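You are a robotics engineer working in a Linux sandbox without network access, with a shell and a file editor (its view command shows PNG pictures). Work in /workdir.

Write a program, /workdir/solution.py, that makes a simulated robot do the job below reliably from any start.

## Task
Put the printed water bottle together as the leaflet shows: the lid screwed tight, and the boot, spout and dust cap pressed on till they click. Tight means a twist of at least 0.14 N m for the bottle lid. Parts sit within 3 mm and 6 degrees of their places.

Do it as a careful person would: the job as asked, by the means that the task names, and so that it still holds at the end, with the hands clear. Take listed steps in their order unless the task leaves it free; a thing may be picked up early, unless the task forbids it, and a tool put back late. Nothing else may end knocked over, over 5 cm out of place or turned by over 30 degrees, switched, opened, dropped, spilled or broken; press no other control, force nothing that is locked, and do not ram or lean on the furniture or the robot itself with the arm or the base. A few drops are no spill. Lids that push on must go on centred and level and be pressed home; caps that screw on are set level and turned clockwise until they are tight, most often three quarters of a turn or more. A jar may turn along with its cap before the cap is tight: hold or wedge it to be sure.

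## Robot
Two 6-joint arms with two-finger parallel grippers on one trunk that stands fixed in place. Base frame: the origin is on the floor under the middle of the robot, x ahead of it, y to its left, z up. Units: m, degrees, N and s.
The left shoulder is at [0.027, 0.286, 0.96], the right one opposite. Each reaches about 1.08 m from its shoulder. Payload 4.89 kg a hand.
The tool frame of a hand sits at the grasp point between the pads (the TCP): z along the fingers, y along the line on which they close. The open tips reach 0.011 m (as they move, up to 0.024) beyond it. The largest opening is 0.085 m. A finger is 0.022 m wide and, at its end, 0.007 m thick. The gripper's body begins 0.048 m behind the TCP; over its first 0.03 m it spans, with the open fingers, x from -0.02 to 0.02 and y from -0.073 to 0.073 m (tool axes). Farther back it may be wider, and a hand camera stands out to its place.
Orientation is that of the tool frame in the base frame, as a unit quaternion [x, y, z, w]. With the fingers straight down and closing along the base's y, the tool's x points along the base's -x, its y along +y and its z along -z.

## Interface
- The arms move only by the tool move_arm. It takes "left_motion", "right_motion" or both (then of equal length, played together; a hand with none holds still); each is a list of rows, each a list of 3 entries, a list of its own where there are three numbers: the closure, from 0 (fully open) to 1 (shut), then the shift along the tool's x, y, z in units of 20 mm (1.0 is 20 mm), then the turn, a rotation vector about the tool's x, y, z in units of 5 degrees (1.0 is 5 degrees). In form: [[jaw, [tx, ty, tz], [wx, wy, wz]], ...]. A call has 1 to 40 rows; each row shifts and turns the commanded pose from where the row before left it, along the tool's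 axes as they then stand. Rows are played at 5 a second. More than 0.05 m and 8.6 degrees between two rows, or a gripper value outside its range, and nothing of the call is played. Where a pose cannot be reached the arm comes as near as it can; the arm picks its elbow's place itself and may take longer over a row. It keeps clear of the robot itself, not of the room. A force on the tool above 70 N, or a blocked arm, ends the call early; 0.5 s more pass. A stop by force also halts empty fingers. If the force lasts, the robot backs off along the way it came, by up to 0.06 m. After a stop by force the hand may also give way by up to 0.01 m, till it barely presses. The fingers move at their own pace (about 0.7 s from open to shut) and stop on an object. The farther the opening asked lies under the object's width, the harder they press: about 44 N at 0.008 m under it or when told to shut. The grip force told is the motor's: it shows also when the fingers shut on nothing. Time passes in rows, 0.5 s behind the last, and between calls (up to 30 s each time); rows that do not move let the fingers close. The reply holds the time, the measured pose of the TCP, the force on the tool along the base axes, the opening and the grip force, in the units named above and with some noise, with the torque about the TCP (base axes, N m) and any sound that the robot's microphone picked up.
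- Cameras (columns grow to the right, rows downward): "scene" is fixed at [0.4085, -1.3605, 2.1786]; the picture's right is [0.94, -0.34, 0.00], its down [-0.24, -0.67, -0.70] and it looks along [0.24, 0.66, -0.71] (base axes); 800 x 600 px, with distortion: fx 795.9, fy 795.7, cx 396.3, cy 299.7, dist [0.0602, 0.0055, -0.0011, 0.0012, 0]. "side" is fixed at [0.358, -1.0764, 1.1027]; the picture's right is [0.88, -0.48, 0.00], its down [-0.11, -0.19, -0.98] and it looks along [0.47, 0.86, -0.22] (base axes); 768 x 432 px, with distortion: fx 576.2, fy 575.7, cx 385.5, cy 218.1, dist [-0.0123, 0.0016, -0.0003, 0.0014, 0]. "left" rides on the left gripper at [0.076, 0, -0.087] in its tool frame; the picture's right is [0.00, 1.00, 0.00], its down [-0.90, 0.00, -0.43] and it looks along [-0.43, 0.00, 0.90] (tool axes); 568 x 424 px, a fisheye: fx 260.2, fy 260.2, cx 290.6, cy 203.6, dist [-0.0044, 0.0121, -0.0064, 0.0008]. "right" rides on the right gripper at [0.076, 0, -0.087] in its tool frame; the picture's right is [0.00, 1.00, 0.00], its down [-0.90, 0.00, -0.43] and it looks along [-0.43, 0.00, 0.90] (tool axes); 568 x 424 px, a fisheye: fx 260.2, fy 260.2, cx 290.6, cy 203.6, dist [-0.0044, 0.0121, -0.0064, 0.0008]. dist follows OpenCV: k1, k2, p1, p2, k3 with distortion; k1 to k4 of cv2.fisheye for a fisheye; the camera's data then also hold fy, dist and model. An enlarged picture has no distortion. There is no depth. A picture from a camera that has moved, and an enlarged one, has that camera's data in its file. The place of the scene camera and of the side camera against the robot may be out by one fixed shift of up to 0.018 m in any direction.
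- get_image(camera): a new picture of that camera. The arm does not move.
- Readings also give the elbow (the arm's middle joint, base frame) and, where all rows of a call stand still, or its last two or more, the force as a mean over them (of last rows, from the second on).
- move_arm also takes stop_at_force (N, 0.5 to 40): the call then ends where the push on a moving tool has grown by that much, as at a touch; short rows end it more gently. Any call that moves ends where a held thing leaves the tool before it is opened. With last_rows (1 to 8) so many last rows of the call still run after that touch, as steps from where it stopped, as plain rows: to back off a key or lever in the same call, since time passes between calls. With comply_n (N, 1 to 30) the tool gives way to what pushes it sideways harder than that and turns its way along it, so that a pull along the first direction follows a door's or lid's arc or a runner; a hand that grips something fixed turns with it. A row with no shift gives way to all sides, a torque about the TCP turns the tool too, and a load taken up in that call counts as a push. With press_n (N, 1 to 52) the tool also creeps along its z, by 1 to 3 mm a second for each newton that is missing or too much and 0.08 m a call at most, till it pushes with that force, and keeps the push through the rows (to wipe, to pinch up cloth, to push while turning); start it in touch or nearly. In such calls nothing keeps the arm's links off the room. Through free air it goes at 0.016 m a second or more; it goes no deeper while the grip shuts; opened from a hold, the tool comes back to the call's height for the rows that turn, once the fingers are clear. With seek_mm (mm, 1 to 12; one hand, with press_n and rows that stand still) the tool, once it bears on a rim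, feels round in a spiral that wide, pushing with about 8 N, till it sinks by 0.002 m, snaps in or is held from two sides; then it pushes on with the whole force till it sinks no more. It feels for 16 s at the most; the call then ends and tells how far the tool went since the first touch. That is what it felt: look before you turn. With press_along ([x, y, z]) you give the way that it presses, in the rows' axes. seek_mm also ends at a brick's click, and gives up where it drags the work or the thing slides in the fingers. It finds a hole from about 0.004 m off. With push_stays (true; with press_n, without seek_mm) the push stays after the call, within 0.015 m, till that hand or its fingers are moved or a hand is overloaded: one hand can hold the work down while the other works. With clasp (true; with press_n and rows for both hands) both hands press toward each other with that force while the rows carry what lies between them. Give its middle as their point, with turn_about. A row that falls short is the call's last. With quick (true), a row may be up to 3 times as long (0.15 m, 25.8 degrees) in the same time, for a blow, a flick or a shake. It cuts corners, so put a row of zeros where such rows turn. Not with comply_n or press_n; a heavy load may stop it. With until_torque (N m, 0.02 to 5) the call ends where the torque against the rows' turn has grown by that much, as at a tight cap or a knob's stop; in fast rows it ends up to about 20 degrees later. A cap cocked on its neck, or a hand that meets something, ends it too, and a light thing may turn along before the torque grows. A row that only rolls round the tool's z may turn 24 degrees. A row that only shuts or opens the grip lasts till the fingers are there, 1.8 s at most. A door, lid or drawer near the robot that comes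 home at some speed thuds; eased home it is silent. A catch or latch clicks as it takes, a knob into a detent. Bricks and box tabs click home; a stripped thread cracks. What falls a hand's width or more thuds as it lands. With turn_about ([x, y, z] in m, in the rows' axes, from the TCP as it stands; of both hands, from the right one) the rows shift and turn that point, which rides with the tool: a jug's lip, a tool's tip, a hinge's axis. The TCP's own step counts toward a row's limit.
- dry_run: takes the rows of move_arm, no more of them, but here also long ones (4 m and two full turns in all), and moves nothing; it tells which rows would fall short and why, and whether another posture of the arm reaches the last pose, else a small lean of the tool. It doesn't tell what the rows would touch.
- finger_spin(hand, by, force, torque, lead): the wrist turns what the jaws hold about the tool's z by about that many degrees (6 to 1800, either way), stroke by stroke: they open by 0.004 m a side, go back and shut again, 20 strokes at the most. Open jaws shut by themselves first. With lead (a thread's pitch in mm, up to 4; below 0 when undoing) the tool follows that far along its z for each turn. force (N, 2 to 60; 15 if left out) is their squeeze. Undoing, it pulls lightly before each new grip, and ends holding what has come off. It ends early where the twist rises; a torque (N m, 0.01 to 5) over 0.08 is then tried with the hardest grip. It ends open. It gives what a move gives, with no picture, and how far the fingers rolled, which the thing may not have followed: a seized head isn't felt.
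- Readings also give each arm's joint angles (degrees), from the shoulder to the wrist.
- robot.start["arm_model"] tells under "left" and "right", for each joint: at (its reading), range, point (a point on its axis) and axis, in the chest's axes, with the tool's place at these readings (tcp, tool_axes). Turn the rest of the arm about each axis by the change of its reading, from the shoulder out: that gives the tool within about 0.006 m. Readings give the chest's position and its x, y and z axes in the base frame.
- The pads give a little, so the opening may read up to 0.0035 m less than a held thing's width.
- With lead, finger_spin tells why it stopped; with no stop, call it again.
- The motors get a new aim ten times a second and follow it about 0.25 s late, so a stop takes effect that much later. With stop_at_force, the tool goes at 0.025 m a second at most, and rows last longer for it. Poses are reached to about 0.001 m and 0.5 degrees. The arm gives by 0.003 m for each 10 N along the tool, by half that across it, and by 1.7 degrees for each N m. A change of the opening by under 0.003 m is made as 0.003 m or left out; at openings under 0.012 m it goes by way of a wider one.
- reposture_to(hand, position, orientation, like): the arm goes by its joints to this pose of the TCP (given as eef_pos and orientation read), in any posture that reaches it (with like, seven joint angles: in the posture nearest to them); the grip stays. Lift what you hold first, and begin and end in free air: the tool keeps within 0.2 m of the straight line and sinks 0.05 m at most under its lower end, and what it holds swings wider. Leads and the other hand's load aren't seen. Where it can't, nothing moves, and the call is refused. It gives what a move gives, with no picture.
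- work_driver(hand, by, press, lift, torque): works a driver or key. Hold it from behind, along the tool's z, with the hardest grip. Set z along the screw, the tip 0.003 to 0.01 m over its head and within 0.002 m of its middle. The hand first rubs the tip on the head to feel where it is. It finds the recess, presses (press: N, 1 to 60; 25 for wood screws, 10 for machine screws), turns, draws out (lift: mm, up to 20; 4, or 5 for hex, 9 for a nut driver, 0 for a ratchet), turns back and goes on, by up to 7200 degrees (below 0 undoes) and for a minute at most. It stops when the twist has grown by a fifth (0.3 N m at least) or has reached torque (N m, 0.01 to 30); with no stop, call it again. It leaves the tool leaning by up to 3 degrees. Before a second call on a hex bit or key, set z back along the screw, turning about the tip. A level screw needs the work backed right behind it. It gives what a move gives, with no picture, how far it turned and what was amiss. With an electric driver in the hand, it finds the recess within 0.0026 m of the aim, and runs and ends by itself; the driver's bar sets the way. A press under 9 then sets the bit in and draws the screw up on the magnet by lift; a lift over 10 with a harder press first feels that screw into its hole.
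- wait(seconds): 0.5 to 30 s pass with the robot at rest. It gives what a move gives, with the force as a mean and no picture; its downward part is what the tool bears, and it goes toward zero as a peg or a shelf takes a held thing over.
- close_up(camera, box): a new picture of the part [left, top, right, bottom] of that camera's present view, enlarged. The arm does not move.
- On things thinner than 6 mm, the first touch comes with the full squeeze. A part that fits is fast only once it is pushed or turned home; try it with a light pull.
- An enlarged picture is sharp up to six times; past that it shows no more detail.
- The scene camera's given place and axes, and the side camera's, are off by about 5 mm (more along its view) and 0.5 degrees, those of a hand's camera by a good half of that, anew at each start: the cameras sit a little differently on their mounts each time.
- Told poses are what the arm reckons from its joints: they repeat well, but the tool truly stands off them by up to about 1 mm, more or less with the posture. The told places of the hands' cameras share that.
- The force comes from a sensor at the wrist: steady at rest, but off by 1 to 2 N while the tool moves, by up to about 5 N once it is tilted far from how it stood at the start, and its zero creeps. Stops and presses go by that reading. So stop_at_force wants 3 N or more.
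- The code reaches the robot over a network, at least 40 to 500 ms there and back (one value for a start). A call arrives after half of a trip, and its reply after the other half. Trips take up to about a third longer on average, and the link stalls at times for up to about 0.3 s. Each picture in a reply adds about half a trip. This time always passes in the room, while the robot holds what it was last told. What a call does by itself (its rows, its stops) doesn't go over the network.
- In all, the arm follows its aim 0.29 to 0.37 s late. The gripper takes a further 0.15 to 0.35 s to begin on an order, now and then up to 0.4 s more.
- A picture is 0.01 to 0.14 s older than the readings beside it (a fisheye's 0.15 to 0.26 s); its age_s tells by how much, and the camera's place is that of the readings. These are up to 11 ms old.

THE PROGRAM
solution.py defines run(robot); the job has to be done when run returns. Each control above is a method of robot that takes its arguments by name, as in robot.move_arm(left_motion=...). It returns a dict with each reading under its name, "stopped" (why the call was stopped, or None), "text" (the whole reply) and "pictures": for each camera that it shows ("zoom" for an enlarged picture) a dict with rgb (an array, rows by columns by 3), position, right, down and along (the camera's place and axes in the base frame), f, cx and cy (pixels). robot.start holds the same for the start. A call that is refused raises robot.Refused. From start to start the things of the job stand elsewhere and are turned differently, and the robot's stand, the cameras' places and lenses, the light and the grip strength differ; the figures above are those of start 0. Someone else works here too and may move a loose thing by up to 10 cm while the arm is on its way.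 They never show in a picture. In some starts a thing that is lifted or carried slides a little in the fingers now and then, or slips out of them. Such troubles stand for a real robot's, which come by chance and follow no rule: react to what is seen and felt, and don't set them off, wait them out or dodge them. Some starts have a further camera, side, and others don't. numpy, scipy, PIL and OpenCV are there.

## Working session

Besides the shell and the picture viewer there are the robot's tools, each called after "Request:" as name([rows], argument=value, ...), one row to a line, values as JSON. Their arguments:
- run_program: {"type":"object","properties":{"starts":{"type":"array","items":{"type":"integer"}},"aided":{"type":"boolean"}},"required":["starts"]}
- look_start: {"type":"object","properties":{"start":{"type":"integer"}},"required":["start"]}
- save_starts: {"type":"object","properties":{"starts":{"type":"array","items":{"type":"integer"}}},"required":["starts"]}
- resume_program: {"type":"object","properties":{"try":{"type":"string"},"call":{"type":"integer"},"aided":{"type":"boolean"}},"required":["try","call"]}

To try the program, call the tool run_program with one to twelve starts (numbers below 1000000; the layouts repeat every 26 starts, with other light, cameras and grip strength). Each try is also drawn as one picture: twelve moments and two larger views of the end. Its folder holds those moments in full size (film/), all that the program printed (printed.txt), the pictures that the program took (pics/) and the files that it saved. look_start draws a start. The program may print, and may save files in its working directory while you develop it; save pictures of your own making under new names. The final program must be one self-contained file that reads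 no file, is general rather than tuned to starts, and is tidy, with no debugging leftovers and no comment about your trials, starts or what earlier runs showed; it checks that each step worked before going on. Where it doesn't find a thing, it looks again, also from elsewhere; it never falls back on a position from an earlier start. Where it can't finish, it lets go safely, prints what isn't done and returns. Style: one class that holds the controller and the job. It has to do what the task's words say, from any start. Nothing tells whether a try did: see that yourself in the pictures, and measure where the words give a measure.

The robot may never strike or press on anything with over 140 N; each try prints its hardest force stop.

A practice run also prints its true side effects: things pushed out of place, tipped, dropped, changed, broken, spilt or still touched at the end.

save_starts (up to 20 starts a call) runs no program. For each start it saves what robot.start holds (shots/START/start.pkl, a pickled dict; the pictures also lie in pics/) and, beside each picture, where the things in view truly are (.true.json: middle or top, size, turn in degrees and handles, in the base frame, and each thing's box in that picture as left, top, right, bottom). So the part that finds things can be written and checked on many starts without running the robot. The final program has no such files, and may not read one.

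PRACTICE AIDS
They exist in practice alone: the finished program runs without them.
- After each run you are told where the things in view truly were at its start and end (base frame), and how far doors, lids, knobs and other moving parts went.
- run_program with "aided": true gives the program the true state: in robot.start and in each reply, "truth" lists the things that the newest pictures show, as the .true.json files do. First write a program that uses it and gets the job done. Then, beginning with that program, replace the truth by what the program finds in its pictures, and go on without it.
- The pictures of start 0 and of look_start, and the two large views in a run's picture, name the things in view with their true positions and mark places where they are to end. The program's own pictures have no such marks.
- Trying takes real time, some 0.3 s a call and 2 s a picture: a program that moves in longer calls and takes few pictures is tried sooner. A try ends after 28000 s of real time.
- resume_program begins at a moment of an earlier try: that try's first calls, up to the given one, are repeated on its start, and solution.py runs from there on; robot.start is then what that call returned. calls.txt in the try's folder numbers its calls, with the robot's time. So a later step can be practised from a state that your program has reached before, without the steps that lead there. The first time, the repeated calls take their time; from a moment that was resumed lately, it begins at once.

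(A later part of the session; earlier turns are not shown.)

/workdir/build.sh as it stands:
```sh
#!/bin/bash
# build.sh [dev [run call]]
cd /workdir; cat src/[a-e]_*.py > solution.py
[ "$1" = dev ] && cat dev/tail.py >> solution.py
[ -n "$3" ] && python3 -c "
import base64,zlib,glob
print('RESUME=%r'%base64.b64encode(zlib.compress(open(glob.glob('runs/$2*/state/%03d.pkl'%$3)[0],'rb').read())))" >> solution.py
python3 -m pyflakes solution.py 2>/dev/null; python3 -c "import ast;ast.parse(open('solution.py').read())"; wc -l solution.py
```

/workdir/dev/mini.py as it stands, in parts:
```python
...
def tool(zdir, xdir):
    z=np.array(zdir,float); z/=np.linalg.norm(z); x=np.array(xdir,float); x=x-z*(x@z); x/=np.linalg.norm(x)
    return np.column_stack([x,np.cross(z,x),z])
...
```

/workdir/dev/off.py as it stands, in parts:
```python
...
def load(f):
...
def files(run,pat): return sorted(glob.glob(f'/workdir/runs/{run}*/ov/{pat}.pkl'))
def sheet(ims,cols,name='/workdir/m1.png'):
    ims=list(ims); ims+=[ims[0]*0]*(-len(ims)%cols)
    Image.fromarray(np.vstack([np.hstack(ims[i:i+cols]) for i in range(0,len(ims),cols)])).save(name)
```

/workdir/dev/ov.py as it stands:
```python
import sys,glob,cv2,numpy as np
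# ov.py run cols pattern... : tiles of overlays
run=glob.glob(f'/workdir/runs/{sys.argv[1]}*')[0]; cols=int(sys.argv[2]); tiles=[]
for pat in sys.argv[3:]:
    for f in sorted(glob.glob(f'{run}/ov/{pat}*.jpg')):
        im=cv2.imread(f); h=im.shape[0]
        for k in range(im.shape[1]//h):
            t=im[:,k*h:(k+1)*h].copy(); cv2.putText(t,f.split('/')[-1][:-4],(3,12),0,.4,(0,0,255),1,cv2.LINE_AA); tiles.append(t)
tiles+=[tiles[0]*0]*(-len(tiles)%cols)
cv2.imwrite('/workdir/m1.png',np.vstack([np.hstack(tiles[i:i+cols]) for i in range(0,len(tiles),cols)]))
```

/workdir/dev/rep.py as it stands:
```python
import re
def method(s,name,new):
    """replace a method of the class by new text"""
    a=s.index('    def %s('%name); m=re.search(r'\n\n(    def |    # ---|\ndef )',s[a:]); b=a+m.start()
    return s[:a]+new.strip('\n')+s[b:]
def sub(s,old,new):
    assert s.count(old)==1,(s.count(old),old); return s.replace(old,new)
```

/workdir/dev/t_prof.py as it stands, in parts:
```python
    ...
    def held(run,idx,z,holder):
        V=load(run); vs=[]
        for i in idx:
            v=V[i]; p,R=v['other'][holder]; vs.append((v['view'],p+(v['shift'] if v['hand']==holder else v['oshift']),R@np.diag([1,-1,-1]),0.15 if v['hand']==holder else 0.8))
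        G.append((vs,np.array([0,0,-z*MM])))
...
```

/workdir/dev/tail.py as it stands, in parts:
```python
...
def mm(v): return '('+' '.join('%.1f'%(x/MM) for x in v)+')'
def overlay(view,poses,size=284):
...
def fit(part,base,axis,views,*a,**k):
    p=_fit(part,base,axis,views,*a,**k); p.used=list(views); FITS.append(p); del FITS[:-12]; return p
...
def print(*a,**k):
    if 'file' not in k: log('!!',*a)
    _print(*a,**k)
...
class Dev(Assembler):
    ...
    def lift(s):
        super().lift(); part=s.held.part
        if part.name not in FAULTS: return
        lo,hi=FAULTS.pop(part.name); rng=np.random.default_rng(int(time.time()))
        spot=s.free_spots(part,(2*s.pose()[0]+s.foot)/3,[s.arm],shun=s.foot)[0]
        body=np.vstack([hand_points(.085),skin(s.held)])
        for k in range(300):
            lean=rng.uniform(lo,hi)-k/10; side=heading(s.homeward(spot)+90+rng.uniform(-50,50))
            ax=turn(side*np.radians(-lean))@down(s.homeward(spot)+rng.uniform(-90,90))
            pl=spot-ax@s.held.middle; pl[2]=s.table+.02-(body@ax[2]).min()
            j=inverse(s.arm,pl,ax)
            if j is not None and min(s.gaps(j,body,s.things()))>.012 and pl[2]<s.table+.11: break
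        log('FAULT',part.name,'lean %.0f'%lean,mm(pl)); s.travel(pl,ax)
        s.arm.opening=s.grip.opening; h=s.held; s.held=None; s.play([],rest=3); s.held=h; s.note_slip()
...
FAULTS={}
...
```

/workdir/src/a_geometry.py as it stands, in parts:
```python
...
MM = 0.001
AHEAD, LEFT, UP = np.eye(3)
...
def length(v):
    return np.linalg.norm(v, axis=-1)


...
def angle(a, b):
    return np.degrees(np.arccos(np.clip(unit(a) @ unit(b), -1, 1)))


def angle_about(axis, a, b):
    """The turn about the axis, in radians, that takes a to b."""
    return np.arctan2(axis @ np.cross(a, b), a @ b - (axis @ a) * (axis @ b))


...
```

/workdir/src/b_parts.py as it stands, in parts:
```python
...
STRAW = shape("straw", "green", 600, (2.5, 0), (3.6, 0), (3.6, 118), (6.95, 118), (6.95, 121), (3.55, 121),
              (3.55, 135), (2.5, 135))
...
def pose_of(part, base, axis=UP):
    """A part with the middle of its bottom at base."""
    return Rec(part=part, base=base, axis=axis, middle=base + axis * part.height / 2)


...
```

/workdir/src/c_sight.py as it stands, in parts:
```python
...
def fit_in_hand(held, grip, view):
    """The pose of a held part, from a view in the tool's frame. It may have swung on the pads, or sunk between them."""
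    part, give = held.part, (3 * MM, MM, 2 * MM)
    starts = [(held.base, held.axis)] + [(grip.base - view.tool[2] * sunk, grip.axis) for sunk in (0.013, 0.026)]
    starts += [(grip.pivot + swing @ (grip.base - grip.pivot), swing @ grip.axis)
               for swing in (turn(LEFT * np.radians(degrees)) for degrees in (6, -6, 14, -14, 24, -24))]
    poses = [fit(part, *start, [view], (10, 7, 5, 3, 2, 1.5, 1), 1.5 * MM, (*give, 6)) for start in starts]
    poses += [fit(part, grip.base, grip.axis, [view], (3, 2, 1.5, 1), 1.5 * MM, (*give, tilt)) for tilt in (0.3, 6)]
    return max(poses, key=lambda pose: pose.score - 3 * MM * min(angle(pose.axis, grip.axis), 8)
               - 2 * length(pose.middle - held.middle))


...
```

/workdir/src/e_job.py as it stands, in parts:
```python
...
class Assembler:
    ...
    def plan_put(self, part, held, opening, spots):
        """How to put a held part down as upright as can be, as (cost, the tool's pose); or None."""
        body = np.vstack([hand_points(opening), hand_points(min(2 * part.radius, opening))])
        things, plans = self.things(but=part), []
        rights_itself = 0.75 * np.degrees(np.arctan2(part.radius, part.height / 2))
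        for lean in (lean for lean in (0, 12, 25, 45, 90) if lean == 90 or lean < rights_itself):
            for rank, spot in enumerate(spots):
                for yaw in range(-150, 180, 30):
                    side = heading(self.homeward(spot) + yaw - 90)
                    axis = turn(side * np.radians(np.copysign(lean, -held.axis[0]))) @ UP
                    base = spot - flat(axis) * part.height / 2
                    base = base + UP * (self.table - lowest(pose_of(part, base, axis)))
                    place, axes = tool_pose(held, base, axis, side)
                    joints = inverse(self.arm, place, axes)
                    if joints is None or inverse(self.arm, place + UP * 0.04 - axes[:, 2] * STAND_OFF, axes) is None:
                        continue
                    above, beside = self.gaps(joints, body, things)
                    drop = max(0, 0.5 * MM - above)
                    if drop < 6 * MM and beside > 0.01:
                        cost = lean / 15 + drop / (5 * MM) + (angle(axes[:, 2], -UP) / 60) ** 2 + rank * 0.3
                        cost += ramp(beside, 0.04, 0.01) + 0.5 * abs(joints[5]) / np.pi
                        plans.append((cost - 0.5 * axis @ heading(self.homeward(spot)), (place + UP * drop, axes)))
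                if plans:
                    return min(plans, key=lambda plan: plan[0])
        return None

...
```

```bash
cd /workdir; cat > dev/t2.py <<'E'
import sys; sys.path.insert(0,'dev')
from off import *
ims=[]
for f in files('046','*_held_straw'):
    p,V=load(f); v=V[0]
    grip=min(STRAW.grips,key=lambda x:length(x.base-p.base))
    if grip.tilt==0: continue
    out=[]
    for give in ((3*MM,MM,2*MM,.3),(3*MM,MM,.5*MM,.3),(3*MM,MM,.5*MM,6),(3*MM,MM,2*MM,6)):
        q=fit(STRAW,grip.base,grip.axis,[v],(3,2,1.5,1),1.5*MM,give)
        out.append('%s %.1f s%.0f'%(mm(q.base-grip.base),np.degrees(angle_about(LEFT,grip.axis,q.axis)),q.score/MM))
    print(f[23:32],f[-18:-15],grip.tilt,'true tilt',p.tilt,'told %.1f'%angle(v.tool@grip.axis,UP),'|',' | '.join(out))
    if len(ims)<3 and 'start7' in f: ims.append(overlay(v,[pose_of(STRAW,grip.base,grip.axis)],500))
sheet(ims,3)
E
python3 dev/t2.py
```

```text
3/ov/344_ 344 -90 true tilt 88 told 88.5 | (-0.4 0.2 -1.7) -0.2 s112 | (-0.5 0.2 0.2) -0.0 s87 | (-0.6 0.2 2.5) -2.0 s140 | (-0.6 0.2 2.9) -2.2 s140
3/ov/352_ 352 -90 true tilt 2 told 2.3 | (-0.3 0.3 -1.5) -0.2 s140 | (-0.4 0.2 0.3) -0.1 s120 | (-0.5 0.3 2.8) -2.3 s172 | (-0.5 0.3 3.6) -2.6 s164
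5/ov/379_ 379 -75 true tilt 88 told 87.7 | (-0.7 -0.5 1.8) -0.0 s48 | (-0.6 -0.5 -0.5) -0.2 s51 | (-1.1 -0.5 4.4) -3.7 s55 | (-0.9 -0.5 3.5) -1.1 s44
5/ov/387_ 387 -75 true tilt 6 told 5.5 | (-0.3 -0.1 1.4) -0.0 s44 | (-0.2 -0.1 -0.5) -0.2 s39 | (-0.7 -0.1 4.1) -3.6 s60 | (-0.9 -0.0 5.9) -4.8 s60
5/ov/441_ 441 -90 true tilt 4 told 18.7 | (-0.6 -0.8 0.5) -0.0 s79 | (-0.6 -0.6 0.2) 0.0 s74 | (-0.6 -0.9 1.0) -0.7 s74 | (-0.8 -0.6 3.4) -1.3 s97
5/ov/490_ 490 -90 true tilt 12 told 3.7 | (-0.8 -0.9 -0.3) -0.1 s71 | (-0.8 -0.9 0.1) -0.2 s67 | (-1.1 -1.1 4.9) -4.1 s103 | (-1.3 -0.9 7.4) -3.7 s96
5/ov/537_ 537 -90 true tilt 12 told 3.8 | (-1.5 0.2 -0.6) -0.1 s87 | (-1.5 0.2 0.0) -0.2 s89 | (-1.8 -0.1 4.1) -3.4 s99 | (-2.1 -0.1 8.0) -4.0 s127
5/ov/558_ 558 -90 true tilt 88 told 88.2 | (-0.4 -0.2 -1.7) -0.1 s98 | (-0.6 -0.2 0.2) 0.1 s98 | (-0.6 -0.2 1.9) -1.6 s124 | (-0.6 -0.2 1.1) -1.3 s121
5/ov/566_ 566 -90 true tilt 1 told 0.9 | (-0.6 0.1 0.5) -0.1 s58 | (-0.6 -0.0 0.0) -0.1 s59 | (-0.7 0.2 2.5) -2.1 s104 | (-1.0 0.3 6.7) -3.6 s132
5/ov/621_ 621 -90 true tilt 3 told 3.1 | (-0.2 -0.1 0.3) -0.1 s55 | (-0.2 -0.1 0.1) -0.0 s65 | (-0.5 -0.1 2.7) -2.3 s69 | (-0.5 -0.1 3.5) -1.5 s81
7/ov/338_ 338 -75 true tilt 88 told 88.1 | (0.7 -0.4 -0.8) -0.0 s65 | (0.6 -0.4 -0.5) -0.1 s62 | (0.4 -0.4 2.0) -1.8 s69 | (0.4 -0.4 2.2) -1.9 s66
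7/ov/346_ 346 -75 true tilt 0 told 0.5 | (0.7 0.2 -0.8) -0.0 s27 | (0.6 0.2 -0.0) -0.0 s45 | (0.4 -0.1 3.1) -2.8 s50 | (0.2 0.2 5.6) -4.5 s39
7/ov/393_ 393 -75 true tilt 4 told 3.5 | (0.6 -0.3 -0.8) -0.0 s44 | (0.6 -0.3 -0.4) -0.1 s51 | (0.4 -0.6 2.5) -2.1 s79 | (0.2 -0.6 4.8) -3.7 s77
7/ov/446_ 446 -75 true tilt 5 told 4.1 | (0.4 0.1 -0.5) -0.0 s57 | (0.4 0.1 -0.2) -0.0 s57 | (0.2 -0.3 1.9) -1.6 s60 | (-0.1 -0.4 5.3) -3.8 s68
7/ov/489_ 489 -75 true tilt 5 told 4.2 | (0.8 0.7 -0.7) -0.0 s47 | (0.8 0.7 -0.2) -0.1 s47 | (0.5 0.9 3.4) -2.9 s54 | (0.1 0.8 7.0) -5.4 s48
7/ov/513_ 513 -90 true tilt 88 told 88.4 | (1.2 -0.1 -1.4) -0.2 s136 | (1.1 -0.1 0.0) -0.2 s114 | (1.1 -0.2 1.9) -1.7 s148 | (1.1 -0.2 1.5) -1.5 s148
7/ov/521_ 521 -90 true tilt 1 told 1.5 | (0.8 -0.3 1.5) -0.2 s133 | (0.9 -0.3 0.2) -0.2 s137 | (0.8 -0.2 2.3) -1.7 s147 | (0.8 -0.2 3.6) -2.1 s149
```

View /workdir/m1.png

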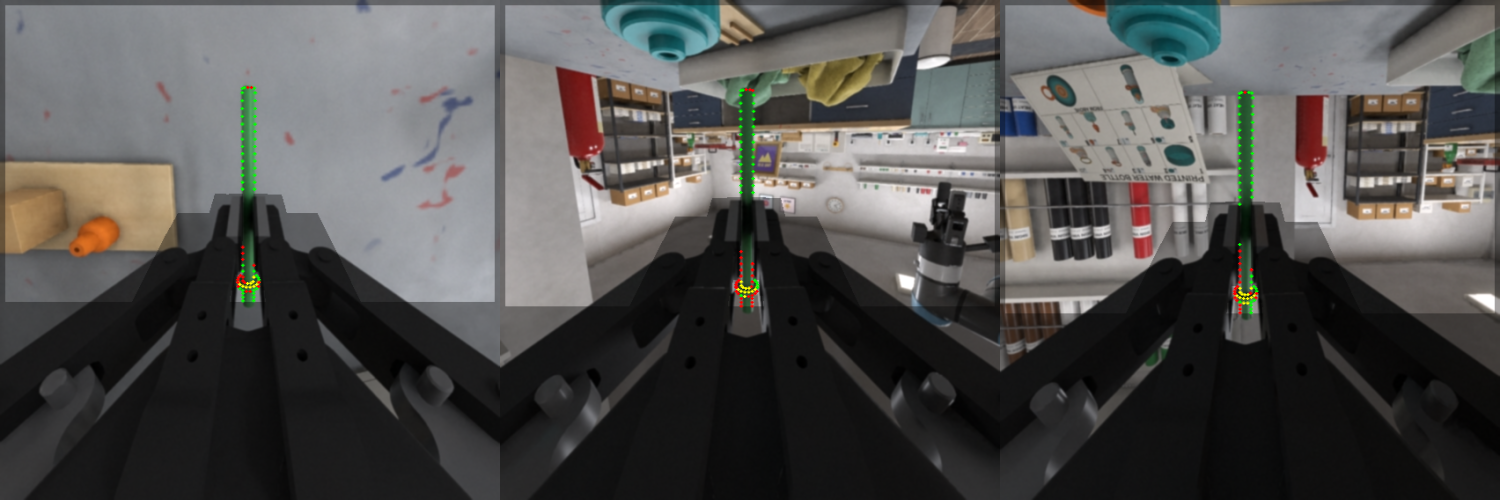

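```bash
cd /workdir; python3 - <<'E'
import sys; sys.path.insert(0,'dev')
from rep import *
s=open('src/c_sight.py').read()
s=sub(s,'''    part, give = held.part, (3 * MM, MM, 2 * MM)
''','''    part, give, reaches = held.part, (3 * MM, MM, 2 * MM), (10, 7, 5, 3, 2, 1.5, 1)
    if part is STRAW and grip.tilt:                     # from its side, a thin tube hardly shows how far away it is
        return fit(part, held.base, held.axis, [view], reaches, 1.5 * MM, (3 * MM, MM, 0.05 * MM, 0.05))
''')
s=sub(s,"[view], (10, 7, 5, 3, 2, 1.5, 1), 1.5 * MM, (*give, 6))","[view], reaches, 1.5 * MM, (*give, 6))")
open('src/c_sight.py','w').write(s)
s=open('src/e_job.py').read()
s=sub(s,"rights_itself = 0.75 * np.degrees(np.arctan2(part.radius, part.height / 2))","rights_itself = 0.85 * np.degrees(np.arctan2(part.radius, part.height / 2)) - 6")
open('src/e_job.py','w').write(s)
t=open('dev/tail.py').read()
t=sub(t,"np.radians(-lean))@down","np.radians(lean))@down")
t=sub(t,"and pl[2]<s.table+.11","and pl[2]<s.table+(.2 if part is STRAW else .12)")
open('dev/tail.py','w').write(t)
E
./build.sh dev; echo "FAULTS={'boot':(85,110),'lid':(80,110),'straw':(30,70),'carry loop':(80,110)}" >> solution.py
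```

```text
1519 solution.py
```

Request:
run_program(starts=[3,7,10,11], aided=true)

```text
start 3: the program ran to its end; ended at 1397 s after 675 calls; force stops 0; side effects: none; picture: runs/047_start3/film.png
truly, at the start (base frame, m): bottle boot middle [0.866, -0.005, 0.75], turned 32.0 degrees; carry loop middle [0.887, 0.219, 0.76], turned -91.0 degrees; sealing ring middle [0.892, 0.409, 0.758], turned -91.0 degrees; drinking straw middle [0.863, -0.273, 0.815], turned -87.0 degrees; printed bottle middle [0.856, 0.333, 0.776], turned 19.0 degrees; bottle lid middle [0.897, -0.194, 0.761], turned 142.0 degrees; drinking spout middle [0.88, -0.32, 0.763], turned -47.0 degrees; dust cap middle [0.904, -0.395, 0.769], turned 48.0 degrees; small yellow t-shirt middle [0.747, 0.608, 0.775], its own corners (two of the hem, then the upper outer ends) [[0.669, 0.601, 0.745], [0.741, 0.611, 0.745], [0.798, 0.507, 0.745], [0.693, 0.683, 0.745]], the middle of its top edge [0.832, 0.583, 0.749], 21% lying open; bottle parts board middle [0.889, 0.307, 0.748], turned -91.0 degrees
truly, at the end (base frame, m): bottle boot middle [0.749, 0.0, 0.75], turned -29.0 degrees; carry loop middle [0.752, -0.013, 0.848], turned -77.0 degrees; sealing ring middle [0.749, 0.0, 0.855], turned -149.0 degrees; drinking straw middle [0.749, 0.0, 0.834], turned -125.0 degrees; printed bottle middle [0.749, 0.0, 0.806], turned 150.0 degrees; bottle lid middle [0.749, 0.0, 0.871], turned 39.0 degrees; drinking spout middle [0.749, 0.0, 0.893], turned 91.0 degrees; dust cap middle [0.749, 0.0, 0.895], turned 107.0 degrees; small yellow t-shirt middle [0.747, 0.608, 0.775], its own corners (two of the hem, then the upper outer ends) [[0.669, 0.601, 0.745],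 [0.741, 0.611, 0.745], [0.798, 0.507, 0.745], [0.693, 0.683, 0.745]], the middle of its top edge [0.832, 0.583, 0.749], 21% lying open
the boot slipped out of the fingers; trying again
the fingers missed the boot; trying again
the carry loop slipped out of the fingers; trying again
the lid slipped out of the fingers; trying again
the straw slipped out of the fingers; trying again
the straw doesn't go in; trying again
The bottle is put together.

start 7: the program ran to its end; ended at 504 s after 220 calls; force stops 0; side effects: none; picture: runs/047_start7/film.png
truly, at the start (base frame, m): bottle boot middle [0.873, -0.143, 0.75], turned -11.0 degrees; carry loop middle [0.887, 0.069, 0.76], turned -86.0 degrees; sealing ring middle [0.873, 0.258, 0.758], turned -86.0 degrees; drinking straw middle [0.876, -0.447, 0.815], turned -94.0 degrees; printed bottle middle [0.879, 0.171, 0.81], turned -86.0 degrees; bottle lid middle [0.831, -0.346, 0.759], turned 65.0 degrees; drinking spout middle [0.899, -0.399, 0.763], turned -59.0 degrees; dust cap middle [0.833, -0.509, 0.769], turned 50.0 degrees; small yellow t-shirt middle [0.747, 0.458, 0.775], its own corners (two of the hem, then the upper outer ends) [[0.669, 0.451, 0.745], [0.741, 0.461, 0.745], [0.797, 0.357, 0.745], [0.693, 0.533, 0.745]], the middle of its top edge [0.832, 0.433, 0.749], 21% lying open; shirt tote middle [0.852, 0.445, 0.77], turned -90.0 degrees; bottle parts board middle [0.88, 0.157, 0.748], turned -86.0 degrees
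truly, at the end (base frame, m): bottle boot middle [0.985, -0.044, 0.75], turned -55.0 degrees; carry loop middle [0.887, 0.069, 0.76], turned -86.0 degrees; sealing ring middle [0.873, 0.258, 0.758], turned -86.0 degrees; drinking straw middle [0.876, -0.447, 0.815], turned -94.0 degrees; printed bottle middle [0.879, 0.171, 0.81], turned -86.0 degrees; bottle lid middle [0.831, -0.346, 0.759], turned 65.0 degrees; drinking spout middle [0.899, -0.399, 0.763], turned -59.0 degrees; dust cap middle [0.833, -0.509, 0.769], turned 50.0 degrees; small yellow t-shirt middle [0.747, 0.458, 0.775], its own corners (two of the hem, then the upper outer ends) [[0.669, 0.451, 0.745], [0.741, 0.461, 0.745], [0.797, 0.357, 0.745], [0.693, 0.533, 0.745]], the middle of its top edge [0.832, 0.433, 0.749], 21% lying open
the boot has been moved; trying again
the boot slipped out of the fingers; trying again
the fingers met something at the boot; trying again
the fingers met something at the boot; trying again
the fingers met something at the boot; trying again
there was no room for the fingers at the boot; trying again
there was no room for the fingers at the boot; trying again
the fingers met something at the boot; trying again
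the fingers met something at the boot; trying again
the fingers met something at the boot; trying again
there was no room for the fingers at the boot; trying again
there was no room for the fingers at the boot; trying again
there was no room for the fingers at the boot; trying again
there was no room for the fingers at the boot; trying again
the fingers met something at the boot; trying again
the fingers met something at the boot; trying again
the fingers met something at the boot; trying again
the fingers met something at the boot; trying again
the fingers met something at the boot; trying again
the fingers met something at the boot; trying again
the fingers met something at the boot; trying again
the fingers met something at the boot; trying again
there was no room for the fingers at the boot; trying again
Not done: boot, bottle, carry loop, sealing ring, lid, straw, spout, dust cap; the boot doesn't get to its place.

start 10: the program ran to its end; ended at 323 s after 140 calls; force stops 0; side effects: none; picture: runs/047_start10/film.png
truly, at the start (base frame, m): bottle boot middle [0.901, -0.104, 0.75], turned 31.0 degrees; carry loop middle [0.84, 0.106, 0.76], turned -90.0 degrees; sealing ring middle [0.841, 0.296, 0.758], turned -90.0 degrees; drinking straw middle [0.864, -0.375, 0.815], turned -93.0 degrees; printed bottle middle [0.791, 0.214, 0.774], turned -90.0 degrees; bottle lid middle [0.864, -0.277, 0.761], turned -140.0 degrees; drinking spout middle [0.93, -0.452, 0.755], turned -69.0 degrees; dust cap middle [0.832, -0.53, 0.768], turned 58.0 degrees; small yellow t-shirt middle [0.747, 0.508, 0.775], its own corners (two of the hem, then the upper outer ends) [[0.669, 0.501, 0.745], [0.741, 0.511, 0.745], [0.798, 0.407,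 0.745], [0.693, 0.583, 0.745]], the middle of its top edge [0.832, 0.483, 0.749], 21% lying open; bottle parts board middle [0.84, 0.194, 0.748], turned -90.0 degrees; shirt tote middle [0.852, 0.495, 0.77], turned -90.0 degrees
truly, at the end (base frame, m): 
the boot slipped out of the fingers; trying again
there was no room for the fingers at the boot; trying again
there was no room for the fingers at the boot; trying again
there was no room for the fingers at the boot; trying again
there was no room for the fingers at the boot; trying again
there was no room for the fingers at the boot; trying again
there was no room for the fingers at the boot; trying again
there was no room for the fingers at the boot; trying again
there was no room for the fingers at the boot; trying again
there was no room for the fingers at the boot; trying again
there was no room for the fingers at the boot; trying again
there was no room for the fingers at the boot; trying again
there was no room for the fingers at the boot; trying again
there was no room for the fingers at the boot; trying again
there was no room for the fingers at the boot; trying again
there was no room for the fingers at the boot; trying again
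there was no room for the fingers at the boot; trying again
there was no room for the fingers at the boot; trying again
there was no room for the fingers at the boot; trying again
there was no room for the fingers at the boot; trying again
there was no room for the fingers at the boot; trying again
there was no room for the fingers at the boot; trying again
there was no room for the fingers at the boot; trying again
Not done: boot, bottle, carry loop, sealing ring, lid, straw, spout, dust cap; the boot doesn't get to its place.

start 11: the program ran to its end; ended at 1432 s after 583 calls; force stops 0; side effects: none; picture: runs/047_start11/film.png
truly, at the start (base frame, m): bottle boot middle [0.868, 0.006, 0.75], turned -5.0 degrees; carry loop middle [0.885, 0.219, 0.76], turned -78.0 degrees; sealing ring middle [0.846, 0.405, 0.758], turned -78.0 degrees; drinking straw middle [0.893, -0.277, 0.815], turned -91.0 degrees; printed bottle middle [0.843, 0.313, 0.776], turned -139.0 degrees; bottle lid middle [0.842, -0.174, 0.758], turned -138.0 degrees; drinking spout middle [0.877, -0.373, 0.763], turned 82.0 degrees; dust cap middle [0.887, -0.447, 0.767], turned 131.0 degrees; small yellow t-shirt middle [0.747, 0.608, 0.775], its own corners (two of the hem, then the upper outer ends) [[0.669, 0.601, 0.745], [0.741, 0.611, 0.745], [0.798, 0.507, 0.745], [0.693, 0.683, 0.745]], the middle of its top edge [0.832, 0.583, 0.749], 21% lying open; bottle parts board middle [0.867, 0.305, 0.748], turned -78.0 degrees; shirt tote middle [0.852, 0.595, 0.77], turned -90.0 degrees; lid parts board middle [0.893, -0.301, 0.764], turned -91.0 degrees; small green t-shirt middle [0.956, 0.602, 0.776], its own corners (two of the hem, then the upper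 outer ends) [[0.939, 0.594, 0.765], [0.959, 0.588, 0.745], [0.975, 0.662, 0.745], [0.98, 0.498, 0.752]], the middle of its top edge [1.019, 0.598, 0.745], 20% lying open
truly, at the end (base frame, m): bottle boot middle [0.748, -0.006, 0.75], turned 33.0 degrees; carry loop middle [0.761, -0.005, 0.848], turned 3.0 degrees; sealing ring middle [0.747, -0.006, 0.855], turned -150.0 degrees; drinking straw middle [0.748, -0.005, 0.834], turned 40.0 degrees; printed bottle middle [0.748, -0.006, 0.806], turned -58.0 degrees; bottle lid middle [0.748, -0.006, 0.871], turned -103.0 degrees; drinking spout middle [0.748, -0.006, 0.893], turned 143.0 degrees; dust cap middle [0.748, -0.006, 0.895], turned -75.0 degrees; small yellow t-shirt middle [0.747, 0.608, 0.775], its own corners (two of the hem, then the upper outer ends) [[0.669, 0.601, 0.745], [0.741, 0.611, 0.745], [0.798, 0.507, 0.745], [0.693, 0.683, 0.745]], the middle of its top edge [0.832, 0.583, 0.749], 21% lying open
the boot slipped out of the fingers; trying again
the fingers missed the boot; trying again
the carry loop slipped out of the fingers; trying again
the fingers missed the carry loop; trying again
there was no room for the fingers at the carry loop; trying again
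the fingers missed the carry loop; trying again
the fingers missed the carry loop; trying again
the lid slipped out of the fingers; trying again
the straw slipped out of the fingers; trying again
The bottle is put together.
```

```bash
cd /workdir; for s in 7 10; do sed -n '/FAULT boot/,$p' runs/047_start$s/log.txt | grep -v "==\|carry" | cut -c6-135 | head -12; echo; done; sed -n '/FAULT boot/,/== bottle/p' runs/047_start11/log.txt | grep -v "==\|carry\|stopped in" | cut -c6-135 | head -22; python3 dev/ov.py 047_start10 4 04[0-9]_look 05[0-5]_look
```

```text
c52 FAULT boot lean 72 (795.6 -144.6 837.0)
c55 !! the boot slipped out of the fingers; trying again
c56    .  (831.9 -151.0 948.5) F [-0.2, 0.0, 0.0] w 85.3  thud
c59 look boot right NONE 2 (826.8 -142.4 753.9) share 0.00 err(-155.2 -97.4 3.9) tilt 17.4/180 
c64 look boot right OK 2 (982.2 -45.0 751.1) share 0.93 err(0.2 0.0 1.1) tilt 2.1/180 
c64 grip tilt -20 rank 0 tool 20 q6 -14 gaps (5.8 32.4)
c68    .  (957.7 -25.4 786.1) F [0.0, 0.3, 0.2] w 27.9 stopped in row 11 (right hand): the force on the tool changed by as much as
c69 stand-off share 0.91 err(-2.5 -2.4 0.5) tilt 0.3/180 w 27.9
c69 !! the fingers met something at the boot; trying again
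c73 look boot right OK 2 (982.4 -44.5 751.0) share 0.94 err(-0.6 0.5 1.0) tilt 2.1/180 
c73 grip tilt -20 rank 0 tool 20 q6 1 gaps (5.7 27.7)
c77    .  (964.3 -19.1 785.5) F [-0.3, 0.7, 0.6] w 27.9 stopped in row 10 (right hand): the force on the tool changed by as much a

c36 FAULT boot lean 76 (801.2 -157.3 844.1)
c39 !! the boot slipped out of the fingers; trying again
c40    .  (836.5 -158.3 947.6) F [0.6, 0.1, -0.9] w 85.2  thud
c43 look boot right NONE 2 (835.8 -157.7 749.3) share 0.00 err(7.8 -3.7 -66.7) tilt 1.4/76 
c48 look boot right OK 2 (997.5 -66.8 752.7) share 0.96 err(169.5 87.2 -63.3) tilt 178.4/76 
c48 !! there was no room for the fingers at the boot; trying again
c52 look boot right OK 2 (997.9 -66.7 753.0) share 0.96 err(169.9 87.3 -63.0) tilt 178.5/76 
c52 !! there was no room for the fingers at the boot; trying again
c56 look boot right OK 2 (997.7 -66.8 752.6) share 0.96 err(169.7 87.2 -63.4) tilt 178.5/76 
c56 !! there was no room for the fingers at the boot; trying again
c60 look boot right OK 2 (997.6 -66.8 753.0) share 0.96 err(169.6 87.2 -63.0) tilt 178.5/76 
c60 !! there was no room for the fingers at the boot; trying again

c35 FAULT boot lean 73 (708.9 188.9 836.0)
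c39 !! the boot slipped out of the fingers; trying again
c43 recentre
c47 look boot left OK 2 (764.7 202.1 752.6) share 0.98 err(1.7 0.1 2.6) tilt 0.2/0 
c47 grip tilt 0 rank 0 tool 0 q6 -6 gaps (11.2 25.8)
c54 stand-off share 0.96 err(62.3 -38.8 2.9) tilt 0.2/0 w 28.0
c54 !! the fingers missed the boot; trying again
c58 look boot left NONE 2 (760.7 210.8 741.5) share 0.00 err(60.7 -33.2 -8.5) tilt 11.4/0 
c63 look boot left OK 2 (700.8 243.2 752.8) share 0.99 err(0.8 -0.8 2.8) tilt 0.1/0 
c63 grip tilt 0 rank 0 tool 0 q6 6 gaps (11.3 48.4)
c68 stand-off share 0.96 err(-2.5 2.6 2.8) tilt 0.1/0 w 3.5
c69 put_down
c77 look boot left OK 2 (749.0 -3.4 752.6) share 0.98 err(1.0 -0.4 2.6) tilt 0.2/0 vs seat (1.0 -1.4 2.8)
```

View /workdir/m1.png

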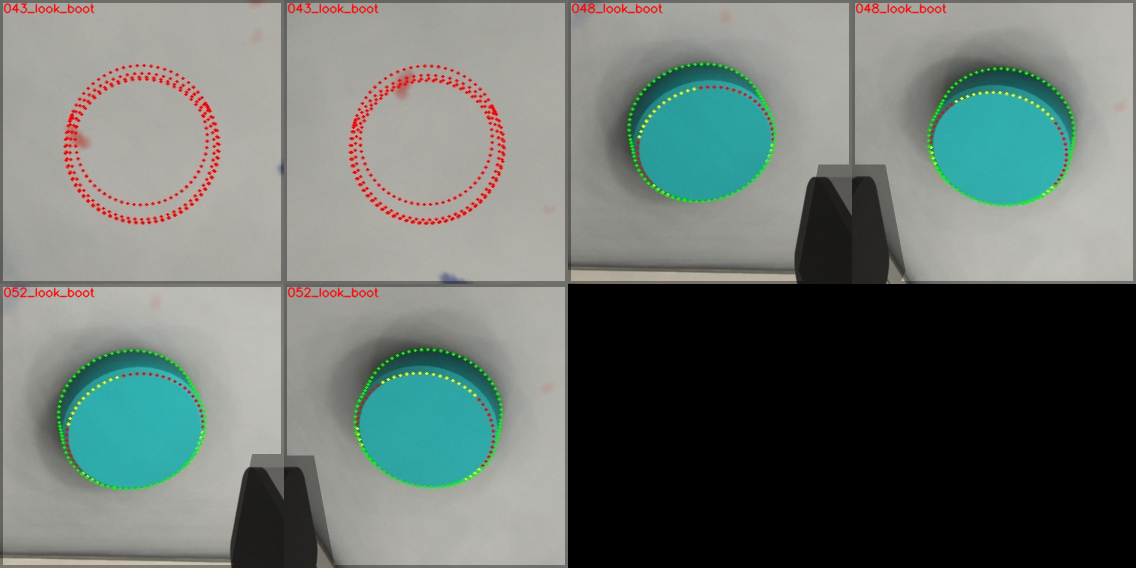

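```bash
cd /workdir && ls && wc -l src/*.py
```

```text
build.sh
dev
m1.png
old
pics
runs
shots
solution.py
src
start0
summ.py
tmp
   76 src/a_geometry.py
  151 src/b_parts.py
  263 src/c_sight.py
  103 src/d_arms.py
  781 src/e_job.py
 1374 total
```

```bash
cd /workdir && cat src/a_geometry.py src/b_parts.py
```

```text
"""Puts the printed water bottle together, in the order of its leaflet.

Every part is a body of revolution. The hand cameras find it by its colour and measure it by
fitting its outline. A part is gripped upright (after being stood up, if need be), measured in
the hand, brought over its seat, lowered by touch and then pressed or screwed home.
"""
from functools import lru_cache
from types import SimpleNamespace as Rec

import cv2
import numpy as np
from scipy.spatial.transform import Rotation

MM = 0.001
AHEAD, LEFT, UP = np.eye(3)
STILL = np.zeros(3)


# ---------------------------------------------------------------- geometry

def unit(v):
    v = np.asarray(v, float)
    return v / np.maximum(np.linalg.norm(v, axis=-1, keepdims=True), 1e-12)


def length(v):
    return np.linalg.norm(v, axis=-1)


def flat(v):
    return v * np.array([1.0, 1.0, 0.0])


def ramp(x, zero, one):
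    return np.clip((x - zero) / (one - zero), 0, 1)


def turn(vector):
    """The matrix of a rotation vector in radians."""
    return cv2.Rodrigues(np.asarray(vector, float))[0]


def turn_vector(matrix):
    return Rotation.from_matrix(matrix).as_rotvec()


def heading(degrees):
    radians = np.radians(degrees)
    return np.stack([np.cos(radians), np.sin(radians), 0 * radians], -1)


def frame(z, x=None):
    """Axes with the given z, and with x as near to the given one as can be."""
    z = unit(z)
    if x is None:
        x = np.eye(3)[np.argmin(np.abs(z))]
    x = unit(x - z * (x @ z))
    return np.column_stack([x, np.cross(z, x), z])


def down(yaw):
    """The tool's axes with the fingers straight down and the camera toward this heading."""
    return frame(-UP, heading(yaw))


def angle(a, b):
    return np.degrees(np.arccos(np.clip(unit(a) @ unit(b), -1, 1)))


def angle_about(axis, a, b):
    """The turn about the axis, in radians, that takes a to b."""
    return np.arctan2(axis @ np.cross(a, b), a @ b - (axis @ a) * (axis @ b))


def changed(record, **fields):
    return Rec(**{**vars(record), **fields})


# ---------------------------------------------------------------- the parts

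def shape(name, colour, patch, *corners):
    """A body of revolution, from the corners (radius, height in mm) of its section.

    patch is about how much of its colour shows, in square mm.
    """
    section = np.array(corners + corners[:1]) * MM
    radius, height = section.max(0)
    return Rec(name=name, colour=colour, patch=patch * MM ** 2, section=section, radius=radius, girth=radius,
               height=height)


def cylinder(name, radius, height):
    return shape(name, None, 0, (0, 0), (radius, 0), (radius, height), (0, height))


BOOT = shape("boot", "teal", 3400, (0, 0), (29.9, 0), (31.44, 2.2), (31.44, 18.7), (30.8, 19.8), (29.4, 19.8),
             (28.3, 17.5), (28.3, 3.8), (0, 3.8))
BOTTLE = shape("bottle", "print", 150, (0, 0), (26.1, 0), (28.16, 3.7), (28.4, 98), (27.1, 99.7), (22.3, 99.7),
               (22.3, 119), (19.56, 123.75), (19.56, 10), (0, 10))
LOOP = shape("carry loop", "orange", 1200, (23.3, 0), (27.6, 0), (27.6, 8.06), (23.3, 8.06))
RING = shape("sealing ring", "yellow", 700, (24, 0), (26.2, 0), (27.04, 1), (27.04, 4.2), (26.2, 5.2), (24, 5.2),
             (23.1, 4.2), (23.1, 1))
LID = shape("lid", "teal", 2800, (23.1, 0), (27.35, 0), (27.38, 15.2), (26.47, 16.2), (21, 16.2), (21, 19.2),
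            (20, 20.2), (9, 20.2), (9, 26.2), (8, 27.2), (5.5, 27.2), (4.4, 26.2), (4.4, 13.15), (23.1, 13.15))
STRAW = shape("straw", "green", 600, (2.5, 0), (3.6, 0), (3.6, 118), (6.95, 118), (6.95, 121), (3.55, 121),
              (3.55, 135), (2.5, 135))
SPOUT = shape("spout", "orange", 700, (9.5, 0), (13.45, 0), (13.41, 13.24), (8, 17.1), (7.2, 29.1), (5.5, 31.15),
              (1.95, 31.15), (1.95, 24), (9.5, 12))
CAP = shape("dust cap", "blue", 2200, (0, 0), (23.9, 0), (23.9, 34.6), (22.2, 40.4), (17.3, 43.5), (0, 43.5))
MOUTH = shape("bottle's mouth", "dark", 0, (0, 123.6), (19.56, 123.6), (19.56, 123.75), (0, 123.75))
PARTS = (BOOT, BOTTLE, LOOP, RING, LID, STRAW, SPOUT, CAP)
CLICKING = (BOTTLE, SPOUT, CAP)
LOOP.girth = 55 * MM                            # with its eye
EYE_OUT, EYE_RADIUS = 40 * MM, 11.7 * MM
PITCH = 4 * MM
BOARD = 8 * MM
BLOCK = cylinder("straw block", 25, 44)
TOTE = cylinder("tote", 10000, 70)              # these two are so wide that they stand for walls
LEAFLET = cylinder("leaflet", 10000, 300)


def seating(part, on, seat, rim, entered):
    """Where a part goes: the part that guides it, and heights of its bottom over the bench in mm.

    It is home at seat, begins to be guided at rim, and has found its way in once under entered.
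    """
    part.on, part.seat, part.rim, part.entered = on, seat * MM, rim * MM, entered * MM


seating(BOOT, None, 0, 0, 0)
seating(BOTTLE, BOOT, 4, 20, 12)
seating(MOUTH, BOOT, 4, 20, 12)
seating(LOOP, MOUTH, 104, 128, 122)
seating(RING, MOUTH, 112, 128, 130)
seating(LID, MOUTH, 117, 128, 126.7)
seating(STRAW, LID, 26, 144, 120)
seating(SPOUT, LID, 137, 144, 146)
seating(CAP, LID, 133, 137, 139)


def grips(height, depths, width, opening, ask, tilts, wall=0):
    """Ways to hold a part at this height of it, all in mm.

    The fingertips reach one of the depths beyond that place, and the fingers lean against the
    part's axis by one of the tilts (degrees). wall is the radius of a wall that is pinched.
    """
    ways = []
    for tilt in tilts:
        axis = turn(-LEFT * np.radians(tilt)) @ -UP
        for rank, depth in enumerate(depths):
            for aside in {wall, -wall}:
                tip = UP * tip_reach(width * MM)
                ways.append(Rec(base=tip + (LEFT * aside - UP * depth - axis * height) * MM, axis=axis, tilt=tilt,
                                pivot=tip - UP * 5 * MM, rank=rank, width=width * MM, opening=opening * MM,
                                ask=ask * MM))
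    return ways


def tip_reach(width):
    """How far the fingertips reach beyond the TCP at this opening."""
    return np.sqrt(0.057 ** 2 - (width / 2 - 0.006) ** 2) - 0.0326


ANY_TILT = range(-135, 136, 15)
BOOT.grips = grips(15, (7,), 3.5, 28, 0, (0, 10, -10, 20, -20), wall=29.3) + grips(10, (4,), 62, 82, 52, (120, 135))
BOTTLE.grips = grips(112, (10,), 44.6, 66, 34, (0,)) + grips(85, (16, 10, 5), 56.5, 78, 46, set(ANY_TILT) - {0})
LOOP.grips = grips(5, (3.8, 2.4), 55, 70, 51.5, (0, 8, -8, 20, -20))
RING.grips = grips(3.5, (2.2, 1), 6, 20, 0, (0, 8, -8, 20, -20), wall=23.7)
LID.grips = grips(10, (6, 4, 1.5), 55, 72, 45, ANY_TILT)
STRAW.grips = grips(128, (6,), 7, 24, 0, (0,)) + [
    grip for tilt, depth in ((-60, -1.5), (-75, 1.5), (-90, 3.5))
    for grip in grips(70, (depth, depth - 1.5), 7, 24, 0, (tilt,))]
SPOUT.grips = grips(8, (5.5, 3.5, 1), 26.8, 42, 13, ANY_TILT)
CAP.grips = grips(20, (12, 7, 2), 47, 64, 41, ANY_TILT)

# How much a pixel has each colour, from the logs of green/red and blue/green against the bench's.
COLOURS = {
    "teal": lambda a, b: ramp(a, 0.35, 0.75) * ramp(b, -0.5, -0.25) * ramp(b, 0.5, 0.3),
    "orange": lambda a, b: ramp(a, -0.3, -0.55) * ramp(b, -0.3, -0.6),
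    "yellow": lambda a, b: ramp(b, -0.6, -1.0) * ramp(a, -0.5, -0.35) * ramp(a, 0.3, 0.1),
    "green": lambda a, b: ramp(a, 0.2, 0.5) * ramp(b, -0.2, -0.45),
    "blue": lambda a, b: ramp(a, 0.05, 0.2) * ramp(a, 0.7, 0.5) * ramp(b, -0.2, -0.05) * ramp(b - a, 0.1, 0),
    "print": lambda a, b: ramp(a, 0.15, 0.3) * ramp(b, -0.02, 0.08),
    "wood": lambda a, b: ramp(a, -0.03, -0.1) * ramp(a, -0.6, -0.45) * ramp(b, -0.1, -0.2),
    "dark": lambda a, b: 0 * a,
}
# Weights of the logs of red, green and blue that set off grey and see-through parts from what lies behind them.
TINTS = {"print": (0, 0, 3), "dark": (0, -1.2, 0), "green": (-2, 4, -2), "blue": (-4, 0, 4)}


def pose_of(part, base, axis=UP):
    """A part with the middle of its bottom at base."""
    return Rec(part=part, base=base, axis=axis, middle=base + axis * part.height / 2)


def from_tool(pose, place, axes):
    return pose_of(pose.part, place + axes @ pose.base, axes @ pose.axis)


def tool_pose(held, base, axis, side):
    """Where the tool is when what it holds lies at base along axis, with the fingers closing along side."""
    axes = frame(axis, side) @ frame(held.axis, LEFT).T
    return base - axes @ held.base, axes


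def half_height(part, axis):
    """About how high the middle of a part lies above what it rests on."""
    return abs(axis[2]) * part.height / 2 + np.hypot(*axis[:2]) * part.radius


def lowest(pose):
    radii, heights = pose.part.section.T
    return pose.base[2] + (heights * pose.axis[2] - radii * np.hypot(*pose.axis[:2])).min()


def distance(pose, points):
    """At least how far the points lie from a part; below 0 inside it."""
    along = (points - pose.middle) @ pose.axis
    across = np.sqrt(np.maximum(((points - pose.middle) ** 2).sum(1) - along ** 2, 0))
    return np.maximum(across - pose.part.girth, np.abs(along) - pose.part.height / 2)


def skin(pose):
    """Points on the cylinder round a part."""
    around = heading(np.arange(0, 360, 20)) @ frame(pose.axis).T * pose.part.girth
    heights = np.linspace(0, pose.part.height, int(pose.part.height / 0.015) + 2)
    return (pose.base + heights[:, None, None] * pose.axis + around).reshape(-1, 3)
```

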